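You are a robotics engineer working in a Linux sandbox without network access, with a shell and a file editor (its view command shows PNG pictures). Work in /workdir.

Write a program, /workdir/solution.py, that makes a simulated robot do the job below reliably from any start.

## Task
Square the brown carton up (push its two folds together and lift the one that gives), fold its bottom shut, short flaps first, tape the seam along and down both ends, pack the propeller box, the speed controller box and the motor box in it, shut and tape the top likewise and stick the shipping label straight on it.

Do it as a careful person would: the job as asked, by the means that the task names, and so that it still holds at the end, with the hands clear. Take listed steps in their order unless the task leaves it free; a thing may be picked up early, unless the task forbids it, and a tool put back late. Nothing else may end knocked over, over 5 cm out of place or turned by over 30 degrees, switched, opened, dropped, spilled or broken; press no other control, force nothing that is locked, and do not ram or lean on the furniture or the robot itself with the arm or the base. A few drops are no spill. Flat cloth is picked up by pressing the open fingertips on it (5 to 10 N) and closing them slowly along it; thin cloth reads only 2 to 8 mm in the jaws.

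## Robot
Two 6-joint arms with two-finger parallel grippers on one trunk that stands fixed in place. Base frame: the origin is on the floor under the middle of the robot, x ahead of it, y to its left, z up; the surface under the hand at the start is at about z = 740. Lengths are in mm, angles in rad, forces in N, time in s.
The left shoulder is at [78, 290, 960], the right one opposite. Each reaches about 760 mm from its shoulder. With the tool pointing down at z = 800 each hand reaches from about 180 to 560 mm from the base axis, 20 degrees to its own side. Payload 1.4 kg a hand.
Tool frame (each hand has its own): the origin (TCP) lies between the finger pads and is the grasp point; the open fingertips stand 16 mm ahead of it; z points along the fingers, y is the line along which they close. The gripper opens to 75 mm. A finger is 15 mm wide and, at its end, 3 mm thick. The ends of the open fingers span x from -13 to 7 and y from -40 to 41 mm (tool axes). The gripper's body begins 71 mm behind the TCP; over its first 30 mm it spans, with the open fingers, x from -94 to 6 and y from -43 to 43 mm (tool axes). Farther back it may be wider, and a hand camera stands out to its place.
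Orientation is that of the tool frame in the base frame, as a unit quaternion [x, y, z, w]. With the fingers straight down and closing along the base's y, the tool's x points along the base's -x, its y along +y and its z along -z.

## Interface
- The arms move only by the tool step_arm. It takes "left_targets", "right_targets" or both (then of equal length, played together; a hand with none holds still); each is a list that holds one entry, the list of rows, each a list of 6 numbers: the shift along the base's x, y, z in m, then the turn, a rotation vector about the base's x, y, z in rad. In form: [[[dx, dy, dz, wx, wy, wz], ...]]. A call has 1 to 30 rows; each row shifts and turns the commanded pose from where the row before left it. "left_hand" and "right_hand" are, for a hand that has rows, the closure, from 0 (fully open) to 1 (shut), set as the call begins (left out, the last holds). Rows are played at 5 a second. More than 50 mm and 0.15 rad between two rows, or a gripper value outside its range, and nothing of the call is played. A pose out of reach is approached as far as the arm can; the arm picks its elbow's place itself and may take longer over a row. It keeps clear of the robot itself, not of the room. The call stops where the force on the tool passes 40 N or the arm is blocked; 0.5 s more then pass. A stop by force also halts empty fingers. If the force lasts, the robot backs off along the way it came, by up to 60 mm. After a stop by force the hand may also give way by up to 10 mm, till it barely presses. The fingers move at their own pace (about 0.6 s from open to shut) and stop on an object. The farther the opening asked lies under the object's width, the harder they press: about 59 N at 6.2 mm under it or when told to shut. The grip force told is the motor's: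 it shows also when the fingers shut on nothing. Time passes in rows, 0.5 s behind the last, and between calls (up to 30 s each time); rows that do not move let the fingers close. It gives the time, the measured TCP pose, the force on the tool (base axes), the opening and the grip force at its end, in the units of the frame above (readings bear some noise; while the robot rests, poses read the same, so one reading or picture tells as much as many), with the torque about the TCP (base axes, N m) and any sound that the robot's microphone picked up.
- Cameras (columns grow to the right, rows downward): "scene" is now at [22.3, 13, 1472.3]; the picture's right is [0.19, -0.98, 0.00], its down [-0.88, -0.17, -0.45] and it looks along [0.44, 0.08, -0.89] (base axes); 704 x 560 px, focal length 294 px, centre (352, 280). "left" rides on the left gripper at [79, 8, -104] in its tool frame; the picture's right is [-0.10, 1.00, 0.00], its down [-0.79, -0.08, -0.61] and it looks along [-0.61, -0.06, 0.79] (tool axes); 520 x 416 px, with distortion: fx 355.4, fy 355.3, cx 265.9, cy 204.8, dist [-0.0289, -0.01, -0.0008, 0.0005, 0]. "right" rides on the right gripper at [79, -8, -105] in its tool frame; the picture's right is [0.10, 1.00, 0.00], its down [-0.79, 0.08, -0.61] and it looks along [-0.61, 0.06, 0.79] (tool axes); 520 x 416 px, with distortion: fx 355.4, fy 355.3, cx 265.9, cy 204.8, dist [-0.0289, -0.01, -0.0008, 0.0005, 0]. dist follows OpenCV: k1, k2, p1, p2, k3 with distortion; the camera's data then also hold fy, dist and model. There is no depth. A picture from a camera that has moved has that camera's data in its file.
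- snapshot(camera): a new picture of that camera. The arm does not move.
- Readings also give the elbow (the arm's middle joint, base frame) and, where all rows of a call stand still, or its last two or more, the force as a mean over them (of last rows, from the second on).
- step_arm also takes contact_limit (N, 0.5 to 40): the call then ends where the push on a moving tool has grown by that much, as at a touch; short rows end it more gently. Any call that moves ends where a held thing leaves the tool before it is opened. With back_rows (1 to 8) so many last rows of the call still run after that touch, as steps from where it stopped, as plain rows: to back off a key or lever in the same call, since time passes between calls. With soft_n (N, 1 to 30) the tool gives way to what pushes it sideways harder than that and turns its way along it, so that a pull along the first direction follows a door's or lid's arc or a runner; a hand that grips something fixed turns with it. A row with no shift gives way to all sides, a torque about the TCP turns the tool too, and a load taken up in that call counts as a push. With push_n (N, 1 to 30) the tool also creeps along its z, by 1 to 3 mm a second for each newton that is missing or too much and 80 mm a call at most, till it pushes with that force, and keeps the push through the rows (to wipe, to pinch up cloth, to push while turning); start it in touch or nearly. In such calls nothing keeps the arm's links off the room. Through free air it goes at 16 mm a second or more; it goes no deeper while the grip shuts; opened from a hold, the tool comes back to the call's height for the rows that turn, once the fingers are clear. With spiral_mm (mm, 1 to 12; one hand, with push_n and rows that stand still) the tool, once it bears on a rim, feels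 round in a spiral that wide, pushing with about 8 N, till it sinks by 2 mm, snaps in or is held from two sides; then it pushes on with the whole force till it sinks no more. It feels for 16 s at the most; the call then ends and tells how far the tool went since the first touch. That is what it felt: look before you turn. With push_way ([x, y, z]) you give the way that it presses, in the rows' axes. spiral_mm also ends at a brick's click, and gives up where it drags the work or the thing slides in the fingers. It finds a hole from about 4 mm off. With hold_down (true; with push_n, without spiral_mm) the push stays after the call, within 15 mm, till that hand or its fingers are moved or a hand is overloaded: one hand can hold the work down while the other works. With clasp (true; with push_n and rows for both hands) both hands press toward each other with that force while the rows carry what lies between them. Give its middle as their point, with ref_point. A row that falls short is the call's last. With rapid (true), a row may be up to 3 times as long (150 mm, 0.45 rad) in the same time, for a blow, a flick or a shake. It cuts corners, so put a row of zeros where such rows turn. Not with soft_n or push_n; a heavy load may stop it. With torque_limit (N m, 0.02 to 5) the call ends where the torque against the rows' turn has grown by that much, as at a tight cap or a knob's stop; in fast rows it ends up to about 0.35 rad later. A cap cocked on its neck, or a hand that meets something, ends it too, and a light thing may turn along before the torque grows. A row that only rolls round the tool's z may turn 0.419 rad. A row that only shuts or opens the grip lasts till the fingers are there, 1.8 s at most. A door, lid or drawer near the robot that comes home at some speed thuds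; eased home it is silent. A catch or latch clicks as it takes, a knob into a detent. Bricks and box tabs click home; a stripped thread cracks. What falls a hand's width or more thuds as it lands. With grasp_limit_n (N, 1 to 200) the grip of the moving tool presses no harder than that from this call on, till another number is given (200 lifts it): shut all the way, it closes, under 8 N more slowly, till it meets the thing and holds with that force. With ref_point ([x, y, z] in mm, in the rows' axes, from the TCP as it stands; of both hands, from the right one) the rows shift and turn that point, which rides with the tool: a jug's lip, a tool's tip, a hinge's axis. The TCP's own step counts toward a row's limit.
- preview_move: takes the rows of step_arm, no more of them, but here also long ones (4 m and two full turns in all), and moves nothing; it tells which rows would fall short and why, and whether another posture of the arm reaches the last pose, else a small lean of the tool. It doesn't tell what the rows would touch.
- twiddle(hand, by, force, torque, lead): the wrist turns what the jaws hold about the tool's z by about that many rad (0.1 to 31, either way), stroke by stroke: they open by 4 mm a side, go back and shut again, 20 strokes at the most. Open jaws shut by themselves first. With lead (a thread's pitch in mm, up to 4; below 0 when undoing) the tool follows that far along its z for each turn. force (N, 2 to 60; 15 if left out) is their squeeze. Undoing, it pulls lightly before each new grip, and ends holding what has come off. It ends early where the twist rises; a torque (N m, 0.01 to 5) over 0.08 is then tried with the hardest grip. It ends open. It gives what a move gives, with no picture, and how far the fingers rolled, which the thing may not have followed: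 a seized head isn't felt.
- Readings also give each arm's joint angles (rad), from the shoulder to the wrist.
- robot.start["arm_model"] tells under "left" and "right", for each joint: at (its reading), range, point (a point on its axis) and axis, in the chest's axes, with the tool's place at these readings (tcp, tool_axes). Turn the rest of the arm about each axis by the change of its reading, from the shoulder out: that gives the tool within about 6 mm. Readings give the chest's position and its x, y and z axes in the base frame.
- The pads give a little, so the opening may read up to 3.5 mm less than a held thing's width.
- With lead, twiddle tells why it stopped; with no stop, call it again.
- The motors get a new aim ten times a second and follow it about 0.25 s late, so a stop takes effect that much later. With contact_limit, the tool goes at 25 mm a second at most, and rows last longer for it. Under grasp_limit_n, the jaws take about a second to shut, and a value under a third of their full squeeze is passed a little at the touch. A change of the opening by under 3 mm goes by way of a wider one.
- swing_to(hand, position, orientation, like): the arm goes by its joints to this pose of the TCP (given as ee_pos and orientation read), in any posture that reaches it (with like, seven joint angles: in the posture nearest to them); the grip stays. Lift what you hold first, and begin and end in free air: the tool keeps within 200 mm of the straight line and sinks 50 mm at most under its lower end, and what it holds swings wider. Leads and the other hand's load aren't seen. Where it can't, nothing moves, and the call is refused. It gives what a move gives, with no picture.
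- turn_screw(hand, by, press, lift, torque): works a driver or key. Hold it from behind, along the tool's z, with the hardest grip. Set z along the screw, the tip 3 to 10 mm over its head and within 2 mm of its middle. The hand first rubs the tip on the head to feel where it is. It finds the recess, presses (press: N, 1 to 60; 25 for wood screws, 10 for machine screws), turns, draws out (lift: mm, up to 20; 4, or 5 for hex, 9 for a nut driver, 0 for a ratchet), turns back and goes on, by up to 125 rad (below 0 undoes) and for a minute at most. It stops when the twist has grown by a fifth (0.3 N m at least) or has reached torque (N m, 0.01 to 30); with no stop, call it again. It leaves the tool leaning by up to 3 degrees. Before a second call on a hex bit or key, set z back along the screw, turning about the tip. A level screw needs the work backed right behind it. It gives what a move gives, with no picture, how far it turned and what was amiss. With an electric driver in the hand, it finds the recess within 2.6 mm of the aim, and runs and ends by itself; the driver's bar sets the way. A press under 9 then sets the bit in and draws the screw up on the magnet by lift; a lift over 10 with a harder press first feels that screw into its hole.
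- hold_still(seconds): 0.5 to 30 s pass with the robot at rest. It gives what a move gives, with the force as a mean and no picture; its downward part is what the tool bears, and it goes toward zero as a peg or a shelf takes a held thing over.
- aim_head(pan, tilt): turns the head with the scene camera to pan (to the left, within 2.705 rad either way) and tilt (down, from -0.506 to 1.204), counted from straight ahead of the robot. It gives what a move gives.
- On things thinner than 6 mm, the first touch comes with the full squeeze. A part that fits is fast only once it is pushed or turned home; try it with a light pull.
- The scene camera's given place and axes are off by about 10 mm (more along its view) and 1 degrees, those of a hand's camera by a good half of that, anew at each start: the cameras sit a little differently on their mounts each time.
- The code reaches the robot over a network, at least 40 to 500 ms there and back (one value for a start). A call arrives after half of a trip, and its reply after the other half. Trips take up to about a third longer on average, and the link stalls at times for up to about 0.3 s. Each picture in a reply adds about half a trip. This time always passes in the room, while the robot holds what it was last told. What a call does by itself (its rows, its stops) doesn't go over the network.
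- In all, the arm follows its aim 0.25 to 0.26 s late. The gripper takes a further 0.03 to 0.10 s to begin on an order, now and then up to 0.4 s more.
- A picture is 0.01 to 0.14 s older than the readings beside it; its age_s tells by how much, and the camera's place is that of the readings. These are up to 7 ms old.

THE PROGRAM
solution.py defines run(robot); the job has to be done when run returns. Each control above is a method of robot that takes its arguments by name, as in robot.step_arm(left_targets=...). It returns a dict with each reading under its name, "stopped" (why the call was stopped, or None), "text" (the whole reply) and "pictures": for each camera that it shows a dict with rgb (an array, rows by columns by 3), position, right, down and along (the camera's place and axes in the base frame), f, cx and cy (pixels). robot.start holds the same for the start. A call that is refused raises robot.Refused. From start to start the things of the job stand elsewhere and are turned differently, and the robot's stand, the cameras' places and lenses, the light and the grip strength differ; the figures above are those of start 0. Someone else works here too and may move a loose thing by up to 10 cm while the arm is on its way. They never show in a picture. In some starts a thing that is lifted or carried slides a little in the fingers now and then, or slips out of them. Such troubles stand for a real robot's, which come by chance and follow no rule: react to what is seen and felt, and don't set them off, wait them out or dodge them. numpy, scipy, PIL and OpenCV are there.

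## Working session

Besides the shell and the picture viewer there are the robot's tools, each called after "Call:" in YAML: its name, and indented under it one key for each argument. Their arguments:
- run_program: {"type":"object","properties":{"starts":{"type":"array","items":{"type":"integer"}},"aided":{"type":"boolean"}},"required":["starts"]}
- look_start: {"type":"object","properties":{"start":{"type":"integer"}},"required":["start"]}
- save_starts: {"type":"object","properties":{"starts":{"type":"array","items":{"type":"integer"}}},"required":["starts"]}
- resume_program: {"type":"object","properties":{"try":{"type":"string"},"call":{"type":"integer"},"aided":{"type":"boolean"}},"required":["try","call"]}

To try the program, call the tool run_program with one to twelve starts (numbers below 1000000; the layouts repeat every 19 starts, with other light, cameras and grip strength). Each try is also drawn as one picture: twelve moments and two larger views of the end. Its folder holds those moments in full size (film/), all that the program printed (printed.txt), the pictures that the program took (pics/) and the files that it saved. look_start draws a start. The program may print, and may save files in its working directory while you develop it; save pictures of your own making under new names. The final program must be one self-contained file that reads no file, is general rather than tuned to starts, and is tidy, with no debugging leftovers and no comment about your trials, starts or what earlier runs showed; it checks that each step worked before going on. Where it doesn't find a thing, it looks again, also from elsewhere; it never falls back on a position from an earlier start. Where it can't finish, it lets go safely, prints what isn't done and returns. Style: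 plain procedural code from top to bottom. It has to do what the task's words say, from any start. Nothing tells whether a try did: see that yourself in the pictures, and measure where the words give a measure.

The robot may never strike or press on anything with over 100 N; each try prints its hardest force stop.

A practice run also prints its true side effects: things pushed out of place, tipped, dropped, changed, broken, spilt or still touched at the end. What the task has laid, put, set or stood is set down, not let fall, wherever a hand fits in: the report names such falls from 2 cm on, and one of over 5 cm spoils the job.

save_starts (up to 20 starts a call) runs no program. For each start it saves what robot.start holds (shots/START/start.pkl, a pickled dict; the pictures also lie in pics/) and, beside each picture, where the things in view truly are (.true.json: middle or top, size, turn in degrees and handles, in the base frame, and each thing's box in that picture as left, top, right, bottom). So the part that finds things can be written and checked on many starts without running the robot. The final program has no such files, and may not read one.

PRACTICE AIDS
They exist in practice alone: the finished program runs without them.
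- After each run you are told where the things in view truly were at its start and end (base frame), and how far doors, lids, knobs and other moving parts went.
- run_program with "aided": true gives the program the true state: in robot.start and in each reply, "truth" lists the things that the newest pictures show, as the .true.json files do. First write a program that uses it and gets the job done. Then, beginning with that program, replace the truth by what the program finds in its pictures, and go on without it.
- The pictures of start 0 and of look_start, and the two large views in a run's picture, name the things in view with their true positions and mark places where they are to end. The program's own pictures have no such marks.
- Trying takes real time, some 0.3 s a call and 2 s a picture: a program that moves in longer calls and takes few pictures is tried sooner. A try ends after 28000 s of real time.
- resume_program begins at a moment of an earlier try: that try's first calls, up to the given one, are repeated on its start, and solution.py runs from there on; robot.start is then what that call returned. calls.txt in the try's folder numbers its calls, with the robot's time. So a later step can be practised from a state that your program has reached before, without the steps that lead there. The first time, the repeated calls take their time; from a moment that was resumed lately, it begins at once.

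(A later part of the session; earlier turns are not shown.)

```bash
cd /workdir; cat dev/lib2.py
```

```text
import cv2, pickle, json
np.set_printoptions(precision=1,suppress=True,linewidth=200)
HANDS=('left','right')
_out=open('out.txt','w')
def log(*a): print(*a,file=_out,flush=True)
KP=np.array([80,80,80,10,10,10.]); DRAG=np.array([.2,1.0,.9,1.0,.9,.9])*DEG
TIP=np.array([-3,0,16.]); ZERO=np.zeros(3); G=np.array([0,0,-9.81])
class S: pass
def rv(R): return Rot.from_matrix(R).as_rotvec()
def rm(w): return Rot.from_rotvec(w).as_matrix()
def frame(z,x=None,y=None):
    z=np.array(z,float); z/=np.linalg.norm(z)
    if x is not None:
        x=np.array(x,float); x-=z*(x@z); x/=np.linalg.norm(x); return np.c_[x,np.cross(z,x),z]
    y=np.array(y,float); y-=z*(y@z); y/=np.linalg.norm(y); return np.c_[np.cross(y,z),y,z]
def torque(h,q,point,F):
    p,R,pts,ax=chain(h,q); return (np.cross(p+R@point-pts,F)*ax).sum(1)/1000
def grav(h,q):
    p,R,pts,ax=chain(h,q); t=np.zeros(6)
    for m,c,n in [(1.24,(pts[1]+pts[2])/2,2),(0.85,(pts[2]+pts[3])/2,3),(0.46,(pts[3]+pts[4])/2,4),(0.35,pts[4],5),(0.75,pts[4]+70*R[:,2],6)]:
        t[:n]+=(np.cross(c-pts[:n],m*G)*ax[:n]).sum(1)/1000
    return t
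def truefk(h,q,F=ZERO):
    m=S.cal[h]; mass,com=S.load[h]
    t=grav(h,q)+torque(h,q,com,mass*G)-torque(h,q,S.ref[h],F)
    p,R=fk(h,q+m['off']+m['flex']*t); Rb=rm(m['base'][3:]); b=np.array([60,-300*SIDE[h],960])
    return Rb@(p-b)+b+m['base'][:3],Rb@R
def solve(h,p,R,F=ZERO):
    p=p-R@S.ref[h]; pa,Ra=p,R
    for _ in range(3):
        q,mg=ik(h,pa,Ra); pt,Rt=truefk(h,q,F); pa=pa+p-pt; Ra=R@Rt.T@Ra
    return ik(h,pa,Ra)
def joints(h): return q6(S.r[h+'_joint angles'])
def where(h):
    p,R=truefk(h,joints(h),S.goal[h][2]); return p+R@S.ref[h],R
def init(robot,start=0):
    S.robot=robot; S.r=robot.start; S.log=[]; S.truth={t['name']:t for t in robot.start.get('truth',[])}
    S.cal={h:{k:np.array(v) for k,v in DEVCAL[start][h].items()} for h in HANDS}
    S.load={h:(0,ZERO) for h in HANDS}; S.ref={h:ZERO for h in HANDS}; S.goal={h:(0,0,ZERO) for h in HANDS}
    S.qc={}; S.qd={}; S.lag={}; S.trim={}
    for h in HANDS: resync(h)
    S.log.append(('start',{},{k:v for k,v in S.r.items() if k not in('pictures','text')},dict(S.qc)))
def save(): 
    st={k:getattr(S,k) for k in ('load','ref','goal','qc','qd','lag','trim','Rg','mem') if hasattr(S,k)}
    S.log[-1]=S.log[-1]+(pickle.dumps(st),)
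def restore(path,n):
    for k,v in pickle.loads(pickle.load(open(path,'rb'))[n][-1]).items(): setattr(S,k,v)
def resync(h):
    S.qc[h]=joints(h); S.qd[h]=joints(h); S.lag[h]=np.zeros(6); S.trim[h]=np.zeros(6); S.goal[h]=(0,0,ZERO); S.goal[h]=(*where(h),ZERO)
def ref(h,point):
    p,R,F=S.goal[h]; S.goal[h]=(p+R@(point-S.ref[h]),R,F); S.ref[h]=np.array(point,float)
def call(name,**kw):
    r=getattr(S.robot,name)(**kw)
    if 'left_ee_pos' in r: S.r=r
    if r.get('heard'): log('      HEARD',r['heard'])
    for l in r.get('text','').split('\n'):
        if 'out of reach' in l or 'leant' in l: log('      !!',l.replace('out of reach, approached as far as the arm can',''))
    S.log.append((name,kw,{k:v for k,v in r.items() if k!='pictures'},dict(S.qc))); save()
    pickle.dump(S.log,open('log.pkl','wb'))
    return r
def felt(h):
    q=joints(h); mass,com=S.load[h]; t=KP*(S.qc[h]-q-DRAG*S.lag[h])+torque(h,q,com,mass*G)
    A=np.array([torque(h,q,S.ref[h],e) for e in np.eye(3)]).T; w=1/np.array([.3,1.2,1.2,.2,.2,.2])
    return np.linalg.lstsq(A*w[:,None],t*w,rcond=None)[0]
def show(h,tag=''):
    p,R=where(h); pg,Rg,F=S.goal[h]
    log('%3d %5.0f'%(len(S.log)-1,S.r['time']),tag,h[0],pg.round(0),'e',p-pg,rv(R@Rg.T)/DEG,'push',felt(h),'w%.0f'%S.r[h+'_width'],(S.r['stopped'] or '')[:90])
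def command(h,q,F):
    S.lag[h]=np.clip(S.lag[h]+(q-S.qd[h])/(.25*DEG),-1,1); S.qd[h]=q; mass,com=S.load[h]
    return q+DRAG*S.lag[h]+S.trim[h]+(torque(h,q,S.ref[h],F)-torque(h,q,com,mass*G))/KP
def play(paths,tag='',quiet=False,still=1,jstep=9,**kw):
    n=max(len(v) for v in paths.values()); fine={h:[] for h in paths}; prev={h:(S.qd[h],v[0][1]) for h,v in paths.items()}
    for i in range(n):
        nxt={h:v[min(i,len(v)-1)] for h,v in paths.items()}; m=int(max(np.abs(nxt[h][0]-prev[h][0]).max() for h in paths)/jstep)+1
        for h in paths: fine[h]+=[tuple(a+(b-a)*(k+1)/m for a,b in zip(prev[h],nxt[h])) for k in range(m)]
        prev=nxt
    paths=fine; n=len(fine[h])+still
    cmds={h:[S.qc[h]]+[command(h,*v[min(i,len(v)-1)]) for i in range(n)] for h,v in paths.items()}
    seq={h:[c[0]] for h,c in cmds.items()}
    for i in range(n):
        m=1
        for h,c in cmds.items():
            a,b=fk(h,c[i]),fk(h,c[i+1]); m=max(m,int(np.ceil(max(np.linalg.norm(a[0]-b[0])/46,np.linalg.norm(rv(a[1]@b[1].T))/.14))))
        for h,c in cmds.items(): seq[h]+=[c[i]+(c[i+1]-c[i])*(k+1)/m for k in range(m)]
    n=len(seq[h])-1
    for i in range(0,n,30):
        a={}
        for h,c in seq.items():
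            c=[np.clip(q,LO+.01,HI-.01) for q in c[i:i+31]]; P=[fk(h,q) for q in c]; S.qc[h]=c[-1]
            a[h+'_targets']=[[[float(x) for x in np.r_[(p1-p0)/1000,rv(R1@R0.T)]] for (p0,R0),(p1,R1) in zip(P,P[1:])]]
        r=call('step_arm',**a,**kw)
        if r['stopped']:
            for h in paths: show(h,tag); resync(h)
            save(); return r['stopped']
    if not quiet:
        for h in paths: show(h,tag)
def full(h,g,cur):
    return (cur[0] if g[0] is None else np.array(g[0],float),cur[1] if len(g)<2 or g[1] is None else g[1],np.array(g[2],float) if len(g)>2 else ZERO)
def go(step=30,astep=0.11,fstep=2.,**kw):
    goals={h:kw.pop(h) for h in HANDS if h in kw}; goals={h:(g if isinstance(g,list) else [g]) for h,g in goals.items()}
    paths={h:[] for h in goals}; worst={h:(9,0) for h in goals}
    for k in range(max(len(g) for g in goals.values())):
        nxt={h:full(h,g[min(k,len(g)-1)],S.goal[h]) for h,g in goals.items()}
        n=int(max(1,*[np.ceil(max(np.linalg.norm(nxt[h][0]-S.goal[h][0])/step,np.linalg.norm(rv(nxt[h][1]@S.goal[h][1].T))/astep,np.linalg.norm(nxt[h][2]-S.goal[h][2])/fstep)) for h in goals]))
        for h in goals:
            (p0,R0,F0),(p1,R1,F1)=S.goal[h],nxt[h]; w=rv(R1@R0.T)
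            for t in np.arange(1,n+1)/n:
                F=F0+(F1-F0)*t; q,mg=solve(h,p0+(p1-p0)*t,rm(w*t)@R0,F); paths[h].append((q,F))
                if mg<worst[h][0]: worst[h]=(mg,q)
            S.goal[h]=nxt[h]
    for h,(mg,q) in worst.items():
        if mg<0: log('   !! unreachable',h,round(mg,2),q/DEG)
    return play(paths,**kw)
def jgo(step=40,astep=0.13,**kw):
    goals={h:kw.pop(h) for h in HANDS if h in kw}; paths={}
    for h,g in goals.items():
        S.goal[h]=g=full(h,g,S.goal[h]); q0=S.qd[h]; q1,mg=solve(h,*g)
        if mg<0: log('   !! unreachable',h,round(mg,2),q1/DEG)
        P=[fk(h,q0+(q1-q0)*t) for t in np.linspace(0,1,9)]
        n=int(1+8*max(max(np.linalg.norm(a[0]-b[0])/step,np.linalg.norm(rv(a[1]@b[1].T))/astep) for a,b in zip(P,P[1:])))
        paths[h]=[(q0+(q1-q0)*(i+1)/n,g[2]) for i in range(n)]
    return play(paths,**kw)
def grip(h,c,n=4,**kw): return play({h:[(S.qd[h],S.goal[h][2])]},still=n,tag='grip',**{h+'_hand':c},**kw)
def snap(cam,name=None):
    r=call('snapshot',camera=cam); p=dict(r['pictures'][cam])
    if name:
        cv2.imwrite(name+'.png',p['rgb'][:,:,::-1]); d={k:(v.tolist() if hasattr(v,'tolist') else v) for k,v in p.items() if k!='rgb'}
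        json.dump(d,open(name+'.json','w'))
    S.truth={t['name']:t for t in r.get('truth',[])}
    return p
def tr(*keys):
    out=[]
    for n,t in S.truth.items():
        if any(k in n+'$' for k in keys):
            n=n.replace('brown carton ','').replace(' flap','')
            out.append('%s=%s'%(n,t['now']) if 'now' in t else '%s %s y%s t%s'%(n,t.get('centre',t.get('top')),t.get('yaw'),t.get('tilt')))
    log('    T:','; '.join(sorted(out)))
CAMP={'left':np.array([79,8,-104.]),'right':np.array([79,-8,-105.])}
def truecam(h,c):
    """correct a hand picture's pose with the calibration"""
    p0,R0=fk(h,joints(h)); p1,R1=truefk(h,joints(h),S.goal[h][2]); m=S.cal[h]['cam']; c=dict(c)
    c['position']=p1+R1@(R0.T@(np.array(c['position'])-p0)+m[:3])
    for k in ('right','down','along'): c[k]=R1@rm(m[3:])@R0.T@np.array(c[k])
    return c
def snap(cam,name=None):
    r=call('snapshot',camera=cam); p=dict(r['pictures'][cam])
    if cam in HANDS: p=truecam(cam,p)
    else:
        m=np.array(DEVCAL[0]['scene']); p['position']=np.array(p['position'])+m[:3]
        for k in ('right','down','along'): p[k]=rm(m[3:])@np.array(p[k])
    if name:
        cv2.imwrite(name+'.png',p['rgb'][:,:,::-1]); d={k:(v.tolist() if hasattr(v,'tolist') else v) for k,v in p.items() if k!='rgb'}
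        json.dump(d,open(name+'.json','w'))
    S.truth={t['name']:t for t in r.get('truth',[])}
    return p
def aimcam(h,target,look,dist,x):
    """tool pose whose camera looks along look at target from dist; x: rough direction of the tool's x"""
    a=np.array([-0.61,-0.06*-SIDE[h],0.79]); R=frame(look,x=x)@frame(a,x=[1,0,0]).T
    return np.array(target,float)-dist*np.array(look)/np.linalg.norm(look)-R@CAMP[h]+R@S.ref[h],R
def aimcam(h,target,look,dist):
    a=np.array([-0.61,0.06*SIDE[h],0.79]); best=(-9,); look=np.array(look)/np.linalg.norm(look)
    for r in np.arange(0,360,10)*DEG:
        R=frame(look,x=[.01,.02,1])@Rz(r)@frame(a,x=[1,0,0]).T; p=np.array(target,float)-dist*look-R@CAMP[h]
        m=min(ik(h,p,R)[1],.35)-.02*np.abs(ik(h,p,R)[0]-S.qd[h]).sum()
        if m>best[0]: best=(m,p+R@S.ref[h],R)
    return best[1:]
ROLLER=np.array([143,-50,0.]); HANDLE=np.array([-38,-16.5,0.])
def gunpose():
    t=S.truth['red tape gun']; return np.array(t['centre'],float),Rz(t['yaw']*DEG)
def upright(lam,yaw=0): return Rz(yaw*DEG)@Rx(-lam*DEG)@np.array([[0,0,-1],[0,-1,0],[-1,0,0.]]).T
def others():
    log('    O:',[ {k:v for k,v in t.items() if k not in('box','foot_top_z')} for n,t in S.truth.items() if 'tape' in n and 'gun' not in n])
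def park_gun():
    R=Rz(10*DEG)@DOWN
    jgo(right=([340,-466,860],R),right_hand=.3)
    go(right=([340,-466,785],),step=12); grip('right',1)
    go(right=[([340,-466,805],),([290,-640,805],Rz(40*DEG)@DOWN),([290,-640,783],)],step=20); grip('right',.3)
    go(right=([290,-640,880],),still=3); snap('right'); 
def take_gun(kap=10,mass=.35):
    c,G0=gunpose(); R=G0@Ry(-kap*DEG)@Rz(np.pi)@DOWN; p=c+G0@HANDLE; ref('right',ZERO)
    jgo(right=(p+[0,0,110],R),right_hand=.4)
    go(right=(p+[0,0,2],),step=12,still=3); snap('right','grasp0'); grip('right',1); snap('right','grasp1'); c,G0=gunpose()
    p,R=where('right'); S.Rg=G0.T@R; ref('right',R.T@(c+G0@ROLLER-p)); S.load['right']=(mass,R.T@(c+G0@[20,0,0]-p))
    log('gun in hand',S.ref['right'],rv(S.Rg@(Ry(-kap*DEG)@Rz(np.pi)@DOWN).T)/DEG)
    go(right=(S.goal['right'][0]+[0,0,110],),step=20,still=3)
def guncheck():
    t=S.truth.get('red tape gun'); p,R=where('right'); Gm=R@S.Rg.T
    if t: log('    gun true-est',np.array(t['centre'])-(p-Gm@ROLLER))
def RL(a): return Rx(-a*DEG)@DOWN
def RR(a): return Rx(a*DEG)@DOWN
def lean(yaw,pitch,roll=0): return Rz(yaw*DEG)@Ry(-pitch*DEG)@Rz(roll*DEG)@DOWN
def T(n): return S.truth.get('brown carton '+n if n else 'brown carton')
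def look(n=None,*keys):
    snap('scene',n); tr(*(keys or ('wall','carton$')))
def down(z=-1): return np.array([0,0,z*1.])
from scipy.optimize import least_squares
DRY=False
LYING=Rz(-90*DEG)
def believe(p=None,R=None,wall=None,flaps=None):
    m=S.mem
    if p is not None: m['p']=np.array(p,float)
    if R is not None: m['R']=R
    if wall is not None: m['wall']=wall
    if flaps is not None:
        for k,v in flaps.items(): m['flaps'][k]=v
def see(name=None,cams=('scene',)):
    m=S.mem; tt={}
    if DRY: return
    for c in cams: snap(c,name and name+(c[0] if c!='scene' else '')); tt.update(S.truth)
    S.truth=tt; idx=[]; cs=[]
    for i,n in enumerate(PARTS):
        t=T('' if i==0 else n)
        if t:
            idx.append(i); cs.append(t['centre'])
            if i>3: m['flaps'][i-4]=t['now']
            elif i: m['wall']=180-t['now'] if i==2 else t['now']
    def res(x): return np.r_[(carton(m['p']+x[:3],rm(x[3:]/100)@m['R'],m['wall'],m['flaps']).mean(1)[idx]-cs).ravel(),x*.01]
    x=least_squares(res,np.zeros(6)).x; r=np.abs(res(x)[:-6]).max(initial=0); m['p']=m['p']+x[:3]; m['R']=rm(x[3:]/100)@m['R']; R=m['R']
    log('    C:',m['p'],'yaw %.1f'%(np.arctan2(R[0,0],-R[1,0])/DEG),'up',(np.arcsin(np.clip(R[2],-1,1))/DEG),'wall',m['wall'],'flaps',' '.join('%.0f%s'%(f,'' if i+4 in idx else '?') for i,f in enumerate(m['flaps'])),'res %.1f'%r)
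    save()
def begin(robot,path=None,n=0):
    S.mem={'p':np.array([365,-150,746.]),'R':LYING,'wall':2,'flaps':np.zeros(8)}; init(robot)
    if path: restore('/workdir/runs/%s_start0/log.pkl'%path,n)
def arc(k,t,r,s,off=1.8):
    """point on the outer face of flap k (0-3 bottom, 4-7 top; front,right,back,left) at angle t, radius r, s along its hinge from the middle; and the inward push"""
    m=S.mem; f=m['flaps'].copy(); f[k]=t; V=carton(m['p'],m['R'],m['wall'],f)[4+k]
    d,u,n=[(V[i]-V[0])/np.linalg.norm(V[i]-V[0]) for i in (4,2,1)]
    return (V[0]+V[5])/2+s*d+r*u+off*n,-n
UP=np.array([0,0,1.])
def yawof(R):
    X=R[:,0]*(1 if R[1,0]<0 else -1); return np.arctan2(X[0],-X[1])/DEG
def sidetool(h,yaw,th,lam,flip):
    n=np.array([0,SIDE[h]*1.,0]); d=Ry(-th*DEG)@-UP; z=d*np.cos(lam*DEG)+n*np.sin(lam*DEG); x=(n*np.cos(lam*DEG)-d*np.sin(lam*DEG))*flip
    return Rz(yaw*DEG)@np.c_[x,np.cross(z,x),z]
def turn(c1,yaw1,off,lift,F=6,name='t'):
    """quarter turn about +y; off: grip point from the middle (x ahead, z up) before the turn"""
    m=S.mem; c0,R0=m['p'].copy(),m['R']; y0=yawof(R0); ref('left',np.array([-8,0,16.])); ref('right',np.array([-8,0,16.])); c1=np.array(c1,float)
    def body(t,dz=0):
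        u=np.clip(t/90,0,1); yaw=y0+(yaw1-y0)*u*u; c=c0+(c1-c0)*u; c[2]=np.interp(t,[0,10,30,50,75,90],[c0[2],*lift,c1[2]])+dz
        return c,yaw,Rz(yaw*DEG)@Ry(t*DEG)
    def pose(h,t,out=0,f=0,dz=0,fz=0):
        c,yaw,Q=body(t,dz); n=Q[:,1]*SIDE[h]
        R=sidetool(h,yaw,56-t*.85,50,-1) if h=='right' else sidetool(h,yaw,67-t,50,-1)
        return c+Q@[off[0],0,off[1]]-(108.6+out)*n,R,f*n+fz*UP
    def both(*a,**k): return {h:pose(h,*a,**k) for h in HANDS}
    def bel(t): c,yaw,Q=body(t); believe(p=c,R=Q@Rz(-y0*DEG)@R0)
    jgo(**both(0,45,dz=70),left_hand=.3,right_hand=.3); go(**both(0,12),step=20,still=2)
    go(**both(0,0,1),step=4,still=2); go(**both(0,0,F),still=2); see(name+'0'); tips()
    for a,b in ((0,30),(30,60),(60,90)):
        bel(b); go(**{h:[pose(h,t,0,F,dz=8*(t>0),fz=.4) for t in range(a+10,b+1,10)] for h in HANDS},step=12,astep=.06,jstep=.03,still=1,quiet=True); see(name+str(b)); tips()
    go(**both(90,0,F,fz=-1),step=4,still=2); see(); go(**both(90,0,0)); go(**both(90,15),step=6); see(name+'e')

def tips():
    m=S.mem; o=[]
    for h in HANDS:
        p,R=where(h); V=carton(m['p'],m['R'],m['wall'])[3 if h=='left' else 1]; d,u,n=[(V[i]-V[0])/np.linalg.norm(V[i]-V[0]) for i in (4,2,1)]; c=(V[1]+V[7])/2
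        for s in (1,-1): o.append(np.array([d,u,n])@(p+R[:,1]*s*(S.r[h+'_width']/2+1.5)-c))
    log('      tips',*o)
MID=np.array([-.5,0,16.])
def onflap(k,t,r,s,R,f=0,back=0,w=0):
    p,n=arc(k,t,r,s); return p-n*(7.5*abs(R[:,0]@n)+(3+w/2)*abs(R[:,1]@n)+back),R,f*n
def endtool(h,yaw,lam,pitch,flip=-1):
    """leans outward by lam over the end of the carton; flip -1: camera outward"""
    return sidetool(h,yaw,pitch,lam,flip)
def tool(yaw,pitch,lat=0,roll=0): return Rz(yaw*DEG)@Ry(-pitch*DEG)@Rx(lat*DEG)@Rz(roll*DEG)@DOWN
def pinchfold(k,top,back,name='p'):
    m=S.mem; ref('left',ZERO); t0=m['flaps'][k]; near=arc(k,0,0,0)[0][0]<m['p'][0]; yaw=yawof(m['R']); c=arc(k,0,0,10)[0][1]>arc(k,0,0,0)[0][1]
    def at(t,f=0,out=0,tq=0):
        R=sidetool('left',yaw,-t if near else t,74,-1); return arc(k,t,50,85 if c else -85,0)[0]-out*R[:,2],R,-f*UP
    jgo(left=at(t0,0,75),left_hand=.55); go(left=at(t0),step=10,still=2); see(name+'0'); grip('left',1); go(left=at(t0,9))
    for a,b in ((t0,20),(20,40),(40,top)):
        believe(flaps={k:b}); go(left=[at(t,9) for t in np.linspace(a,b,4)[1:]],astep=.04,still=2); see(name+'%d'%b)
    believe(flaps={k:back}); go(left=[at(t,f) for t,f in zip(np.linspace(top,back,4)[1:],(6,3,1))],astep=.06); grip('left',.7); go(left=at(back,0,70),step=10); see(name+'e')
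def axes():
    m=S.mem; yaw=yawof(m['R']); return m['p'].copy(),yaw,Rz(yaw*DEG)[:,0],Rz(yaw*DEG)[:,1]
def holdflaps(s=65,lam=50,flip=-1,F=14,ks=(0,2)):
    m=S.mem; c,yaw,W,L=axes(); ref('left',MID); R=sidetool('left',yaw,0,lam,flip); z0=c[2]+48+7.5*np.sin(lam*DEG)
    def at(t,dz=0,f=0): return np.r_[(c+s*L)[:2],z0+55*np.cos(t*DEG)+1.8*np.sin(t*DEG)+dz],R,-f*UP
    jgo(left=at(36,60),left_hand=0); go(left=at(36,3),step=10,still=2); see('h0')
    for t in (45,55,65,75,90):
        believe(flaps={k:t for k in ks}); g=71.8-55*np.sin(t*DEG)+1.8*np.cos(t*DEG)
        go(left=at(t,0,F*np.sin(t*DEG)),left_hand=float(1-2*g/75),step=6,still=2); see('h%d'%t)

def lowest(p,R):
    m=S.mem; return carton(p,R,m['wall'],m['flaps'])[...,2].min()
def pinch(k,R,name=None):
    m=S.mem; ref('left',ZERO); t=m['flaps'][k]; c=arc(k,0,0,10)[0][1]>arc(k,0,0,0)[0][1]; p=arc(k,t,50,85 if c else -85,0)[0]
    jgo(left=(p-75*R[:,2],R),left_hand=.5); go(left=(p,R),step=10,still=2); grip('left',1); see(name)
    return m['R'].T@(p-m['p']),m['R'].T@R
def pinchturn(k,c1,yaw1,name='u',lam=74):
    m=S.mem; c0,R0=m['p'].copy(),m['R']; y0=yawof(R0); a,B=pinch(k,sidetool('left',y0,90,lam,-1),name+'0'); S.load['left']=(.085,B.T@-a)
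    def body(t,gap):
        u=t/90; R=Rz((y0+(yaw1-y0)*u)*DEG)@Ry(t*DEG)@Rz(-y0*DEG)@R0; p=np.r_[c0[:2]+(np.array(c1)-c0[:2])*u,0]; p[2]=740+gap-lowest(p,R); return p,R
    def at(t,gap): p,R=body(t,gap); return p+R@a,R@B
    go(left=at(0,20),step=8,still=2); see(name+'1')
    for t0 in (0,30,60):
        believe(*body(t0+30,20)); go(left=[at(t0+t,20) for t in (10,20,30)],step=15,astep=.07,jstep=.08); see(name+'%d'%(t0+30))
    believe(*body(90,0)); go(left=at(90,-3),step=5,still=2); S.load['left']=(0,ZERO); go(left=at(90,-1),still=1); see(); grip('left',.6)
    p,R,F=S.goal['left']; go(left=(p-70*R[:,2],),step=10); see(name+'e')
```

```bash
cd /workdir; for e in e11 e14 e15 e16 e18 e19 e21 e22; do echo "### $e"; cat dev/$e.py; done; cat dev/dry.py
```

```text
### e11
def run(robot):
    begin(robot); call('aim_head',pan=-0.35,tilt=1.1)
    park_gun()
    for h in HANDS: ref(h,TIP)
    jgo(left=([355,45,800],lean(0,10)),right=([365,-345,800],lean(0,0)),left_hand=1,right_hand=1)
    go(left=([355,45,744],),right=([365,-345,743],),step=7,still=2)
    go(left=([355,28,744],None,[0,-2,0]),right=([365,-328,743],None,[0,2,0]),step=4,still=3)
    believe(p=[425,-230,746])
    go(left=([415,-52,744],lean(0,20),[.3,-2.3,0]),right=([425,-408,743],None,[.3,1.7,0]),step=8,still=3)
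    go(left=([415,-40,745],),right=([425,-420,745],)); go(left=([410,-35,800],),right=([425,-425,800],))
    see('a0'); c,R=S.mem['p'],S.mem['R']; X=R[:,0]; Yw=R@LYING.T; A=c-175*X; A[2]=743.7; up=np.array([0,0,1.]); base=A-3.7*up
    ref('left',TIP+[0,3,0]); ref('right',TIP-[0,6,0])
    jgo(left=(base-12*X+30*up,Yw@Rz(15*DEG)@RL(48)),right=(base+366*X+30*up,Yw@RR(45)),left_hand=1,right_hand=1-6/75)
    go(left=(base-12*X,),right=(base+366*X,),step=5)
    L=base-4*X
    go(left=(L,None,2*X-up),right=(base+358*X,None,-2*X-up),step=3,still=3); snap('left','l0'); snap('right','r0')
    go(left=(L,None,7*X-4*up),right=(None,None,-7*X-2*up),still=2); see(); snap('left','l1'); snap('right','r1')
    ref('right',TIP+[0,6,0])
    def C(t): return A+(210+140*np.cos(t*DEG))*X+140*np.sin(t*DEG)*up
    def to(t,F,**kw):
        d=A-C(t); d/=np.linalg.norm(d); believe(p=(A+C(t))/2,wall=t)
        go(left=(L,None,-F*(d@X)*X-4*up),right=(C(t),None,F*d),step=6,**kw)
    to(2,8); to(9,8)
    for F in (8,10,12,14,16,18):
        to(9,F,still=3); see()
        if S.mem['wall']>5 or DRY: break
    else: return
    for t,F in ((14,12),(20,9),(30,7),(60,6),(90,5),(110,5)):
        to(t,F,still=2); see('a%d'%t)
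    believe(p=(A+C(90))/2,wall=90)
    go(right=(C(110),)); go(right=(C(110)+70*X+50*up,),step=8); go(left=(L-15*X+50*up,),step=8,still=3); see('b0')
    go(left=(L-40*X+120*up,),right=(C(110)+90*X+60*up,lean(60,30,-60)),still=3); see('b1')
### e14
def run(robot):
    begin(robot,'022',40); X=S.mem['R'][:,0]; up=np.array([0,0,1.]); A=S.mem['p']-105*X-70*(np.cos(114.5*DEG)*X+np.sin(114.5*DEG)*up); L=S.goal['left'][0]
    def C(t,r=140): return A+(210+r*np.cos(t*DEG))*X+r*np.sin(t*DEG)*up
    def bel(t): believe(p=(A+C(t))/2,wall=t)
    go(right=(C(114),None,-6*up),left=(L,None,1.*X-2*up),step=8); go(left=(L,)); go(left=[(L-40*X+[-30,0,35],),(L-120*X+[-80,0,180],)]); see('a0')
    for top in (135,148,158):
        for t in range(118,top,6): bel(t); go(right=(C(t),None,-np.interp(t,[115,135,160],[6,4.5,4])*up),step=8,still=0,quiet=True)
        bel(top); go(right=(C(top),None,-4.5*up),step=8,still=3); see('f%d'%top)
        bel(100); go(right=[(C(t),None,-np.interp(t,[90,115,135],[4,4,3])*up) for t in range(top-6,99,-6)],step=12); 
        rest=2+.6*(top-10); bel(rest); go(right=[(C(t),None,-3*up) for t in np.linspace(100,rest,4)],step=12); see(); go(right=(C(rest),)); go(right=(C(rest)+15*up,),still=4); see('b%d'%top)
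        A=S.mem['p']-105*X-70*(np.cos(S.mem['wall']*DEG)*X+np.sin(S.mem['wall']*DEG)*up); t=S.mem['wall']
        if top<158:
            go(right=(C(t),),step=5); go(right=(C(t),None,-7*up)); go(right=[(C(u),None,-7*up+2*np.cos(u*DEG+.4)*-X) for u in np.linspace(t,114,6)],step=8); see()
    go(right=(C(90)+60*X+60*up,),step=12,still=3); see('c')
### e15
def run(robot):
    begin(robot,'025',15)
    go(right=(S.goal['right'][0]+[10,-60,20],Ry(-15*DEG)@RR(40)))
    turn([410,-110,859.6],0,(0,10),(845,885,895,890),F=5)
    jgo(left=([400,60,980],lean(-30,35)),right=([440,-380,980],lean(10,35))); see('c')
### e16
def run(robot):
    begin(robot,'030',20); m=S.mem; yaw=yawof(m['R'])-5; K={'left':3,'right':1}
    for h in HANDS: ref(h,MID)
    R={'left':endtool('left',yaw,33,3),'right':endtool('right',yaw,30,6)}
    def at(t,f=1,back=0,r=55): return {h:onflap(K[h],t,r,0,R[h],f*min(3,.3+2.2*t/90),back) for h in HANDS}
    def path(ts,**k): P=[at(t,**k) for t in ts]; believe(flaps={1:ts[-1],3:ts[-1]}); return {h:[p[h] for p in P] for h in HANDS}
    jgo(**{h:(g[0]+40*UP,g[1]) for h,g in at(0,0,25).items()},left_hand=1,right_hand=1); go(**at(0,0,12))
    for a,b in ((0,30),(30,60),(60,90),(90,120),(120,138)):
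        go(**path(np.linspace(a,b,4)),step=6,still=2); see('f%d'%b)
    snap('left','l'); snap('right','r')
    go(**path(np.linspace(138,70,6),f=0),step=10,still=2); see('b')
### e18
def run(robot):
    begin(robot,'031',16); m=S.mem
    go(**{h:(S.goal[h][0]+[0,-25*SIDE[h],75],) for h in HANDS},step=15)
    jgo(right=([400,-400,980],lean(0,30)),left=([400,70,1010],endtool('left',10,50,10)))
    pinchfold(0,72,42,'n'); pinchfold(2,72,42,'f')
### e19
def run(robot):
    begin(robot,'033',32); m=S.mem
    ref('right',ZERO); jgo(right=([290,-640,900],Rz(40*DEG)@DOWN),left=([440,40,1040],sidetool('left',16,0,50,-1))); snap('right')
    take_gun(10,.45)
    holdflaps()
    c,yaw,W,L=axes(); top=c[2]+52
    def g(s,z,l,f=ZERO): return np.r_[(c+s*L)[:2],top+z],upright(l,yaw)@S.Rg,f
    go(right=(S.goal['right'][0]+[0,0,60],)); jgo(right=g(-190,-20,-20)); go(right=g(-140,-45,-20),still=3); see('a'); guncheck()
    go(right=g(-120,-45,-20),step=5,still=2); go(right=g(-120,-45,-20,3*L),still=3); see('a1'); others()
    go(right=g(-120,-5,-20,3*L),step=5,still=2); see('a2'); others()
    go(right=[g(-117,8,-15,2*L-2*UP),g(-108,12,-10,-3*UP),g(-90,12,0,-6*UP)],step=5,still=2); see('a3'); others()
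    go(right=g(-50,12,5,-8*UP),step=5,still=2); see('a4'); others()
    go(right=g(0,12,5,-8*UP),step=5,still=2); see('a5'); others()
### e21
def run(robot):
    begin(robot,'034',25); m=S.mem
    c,yaw,W,L=axes(); top=c[2]+49.8; B=np.zeros(3)
    def g(s,z,l,f=ZERO): return np.r_[(c+s*L)[:2],top+z]+B,upright(l,yaw)@S.Rg,f
    def loc():
        p,R=where('right'); log('      at s %.1f w %.1f z %.1f'%((p-c)@L,(p-c)@W,p[2]-top)); return np.array([(p-c)@L,(p-c)@W,p[2]-top])
    def land(s,z,l,f=ZERO,use=(1,1,1)):
        for i in range(3):
            e=(np.array([s,0,z])-loc())*use
            if np.abs(e).max()<2: break
            B[:]+=.8*(e[0]*L+e[1]*W+e[2]*UP); go(right=g(s,z,l,f),still=3,quiet=True)
    go(right=g(-118,-50,-25),step=5,still=1)
    go(right=[g(-117,-50,-25,2*L),g(-117,-50,-25,5.5*L)],still=3); loc()
    go(right=g(-117,-6,-25,5.5*L),step=5,still=2); loc()
    go(right=[g(-117,-6,-25,1*L),g(-117,4,-22),g(-112,12,-18),g(-96,12,-12)],step=4,still=2); land(-96,11,-12)
    go(right=[g(-96,10,-12,-2*UP+.5*L),g(-96,10,-12,-7*UP+L)],still=3); loc(); see('a1')
    for s,l in ((-70,-5),(-40,0)):
        go(right=g(s,10,l,-7*UP+L),step=5,still=2); loc()
    see('a2')
    p,R,F=S.goal['left']; go(left=(p,R,ZERO),still=2); go(left=(p+[0,0,25],),step=5,still=3); see('a3')
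    R=tool(yaw-120,52,0,180); ref('left',np.array([-8,0,16.])); p=np.r_[(c+70*L+58*W)[:2],top]
    go(left=(S.goal['left'][0]+[0,40,60],)); jgo(left=(p+[0,0,40],R),left_hand=1); go(left=(p+[0,0,1],),step=8,still=2); go(left=(p,R,-14*UP),still=2); see('a4')
    for s,l in ((-10,0),(30,5),(70,10),(96,20)):
        go(right=g(s,10,l,-7*UP+L),step=5,still=2); loc()
    see('a5'); B[:]=0
    go(right=[g(96,10,20,-1*UP),g(112,14,28),g(122,6,35),g(122,-10,35)],step=4,still=2); land(119,-10,35)
    go(right=[g(117,-10,35,-2*L-.5*UP),g(117,-10,35,-5.5*L-UP)],still=3); loc(); see('a6')
    for z in (-20,-35,-50):
        go(right=g(117,z,35,-5.5*L-.5*UP),step=5,still=2); loc(); see('b%d'%-z)
### e22
def run(robot):
    begin(robot,'025',15); m=S.mem
    jgo(right=([400,-420,1000],lean(0,30)))
    pinchturn(2,(440,-130),12)
# dry run of solution.py with an ideal arm; prints reach and clearance problems
import sys,pickle,os,numpy as np,json
from scipy.spatial import cKDTree
os.makedirs('/tmp/dry',exist_ok=True); os.chdir('/tmp/dry')
g={}; exec(open('/workdir/solution.py').read(),g); g['DRY']=True; globals().update({k:v for k,v in g.items() if k[:2]!='__'})
st=pickle.load(open('/workdir/shots/0/start.pkl','rb'))
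truth=json.load(open('/workdir/shots/0/pics/000_scene.true.json'))['things']
OBS={t['name']:block(t['centre'],t['size'],t['yaw']) for t in truth if 'size' in t and 'brown' not in t['name'] and 'shipping' not in t['name'] and 'leaf' not in t['name']}
OBS.pop('red tape gun',0); OBS['leaflet']=slab([603,-360,740],[193,0,265],[0,420,0],[-.8,0,.6])+0; OBS['plate']=block([43,0,885],[226,806,16],0); OBS['table']=block([530,-125,720],[700,1290,40],0)
truth=truth+[{'name':'red tape gun','centre':[318,-595,769],'yaw':40}]
class Robot:
    Refused=Exception
    def __init__(s):
        s.start=st; s.r=dict(st); s.r['stopped']=None; s.r['truth']=truth; s.P={h:fk(h,q6(st[h+'_joint angles'])) for h in SIDE}; s.n=0
    def step_arm(s,**k):
        s.n+=1; t=s.r['time']
        for h in SIDE:
            if h+'_hand' in k: s.r[h+'_width']=75*(1-k[h+'_hand'])
            for row in k.get(h+'_targets',[[]])[0]:
                row=np.array(row); p,R=s.P[h]; s.P[h]=(p+row[:3]*1000,Rot.from_rotvec(row[3:]).as_matrix()@R)
                if np.linalg.norm(row[:3])>.05 or np.linalg.norm(row[3:])>.15: print('ROW TOO LONG')
            q=ik(h,*s.P[h])[0]; s.r[h+'_joint angles']=[q[0],q[1],0,*q[2:]]
        s.r['time']+=.2*max(len(k.get(h+'_targets',[[]])[0]) for h in SIDE)+1
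        return dict(s.r)
    def __getattr__(s,n): return lambda **k: dict(s.r)
play0=g['play']; last={}
def play1(paths,**kw):
    n=max(len(v) for v in paths.values()); bad={}
    for i in sorted({*range(0,n,3),n-1}):
        C={}
        for h in SIDE:
            q=paths[h][min(i,len(paths[h])-1)][0] if h in paths else S.qd[h]; w=75*(1-kw[h+'_hand']) if h+'_hand' in kw else S.r[h+'_width']
            p0,R0=fk(h,q); p1,R1=truefk(h,q); C[h]={k:(v-p0)@R0@R1.T+p1 for k,v in arm_clouds(h,q,w).items()}
            if h=='right' and S.load[h][0]>0:
                Gm=R1@S.Rg.T; o=p1+R1@S.ref[h]-Gm@ROLLER; C[h].update({k:o+cloud(v,20)@Gm.T for k,v in gun_parts().items() if k!='plate'})
            if h not in paths: continue
            O=dict(OBS); m=S.mem
            if i==n-1: O.update(zip(PARTS,carton(m['p'],m['R'],m['wall'],m['flaps'])))
            for o,sl in O.items():
                for k,v in C[h].items():
                    if (k[:3]=='tip' or k=='roller') and (o=='table' or o in PARTS): continue
                    d=sdf(v,sl).min()
                    if d<(3 if o in PARTS or k[:3]=='fin' else 10): bad[h[0],o]=min(bad.get((h[0],o),(99,)),(round(d),k))
        a,b=[np.vstack(list(C[h].values())) for h in SIDE]; d=cKDTree(a).query(b,distance_upper_bound=30)[0].min()
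        if d<20: bad['arms']=min(bad.get('arms',99),round(d))
    if bad and bad!=last.get(0): print('call',len(S.log),bad)
    last[0]=bad
    return play0(paths,**kw)
g['play']=play1; r=Robot()
if len(sys.argv)>1:
    L=pickle.load(open('/workdir/runs/%s_start0/log.pkl'%sys.argv[1],'rb')); n=int(sys.argv[2]); qc=pickle.loads(L[n][-1])['qc']; r.P={h:fk(h,qc[h]) for h in SIDE}
    for e in L[:n+1]: r.r.update({k:v for k,v in e[2].items() if 'width' in k or 'joint' in k})
    r.start=dict(r.r)
try: g['run'](r)
finally:
    L=open('out.txt').read().split('\n')
    for i,l in enumerate(L):
        if '!!' in l: print(l,'|',L[i+1][:60])
    print('time',round(r.r['time']))
```

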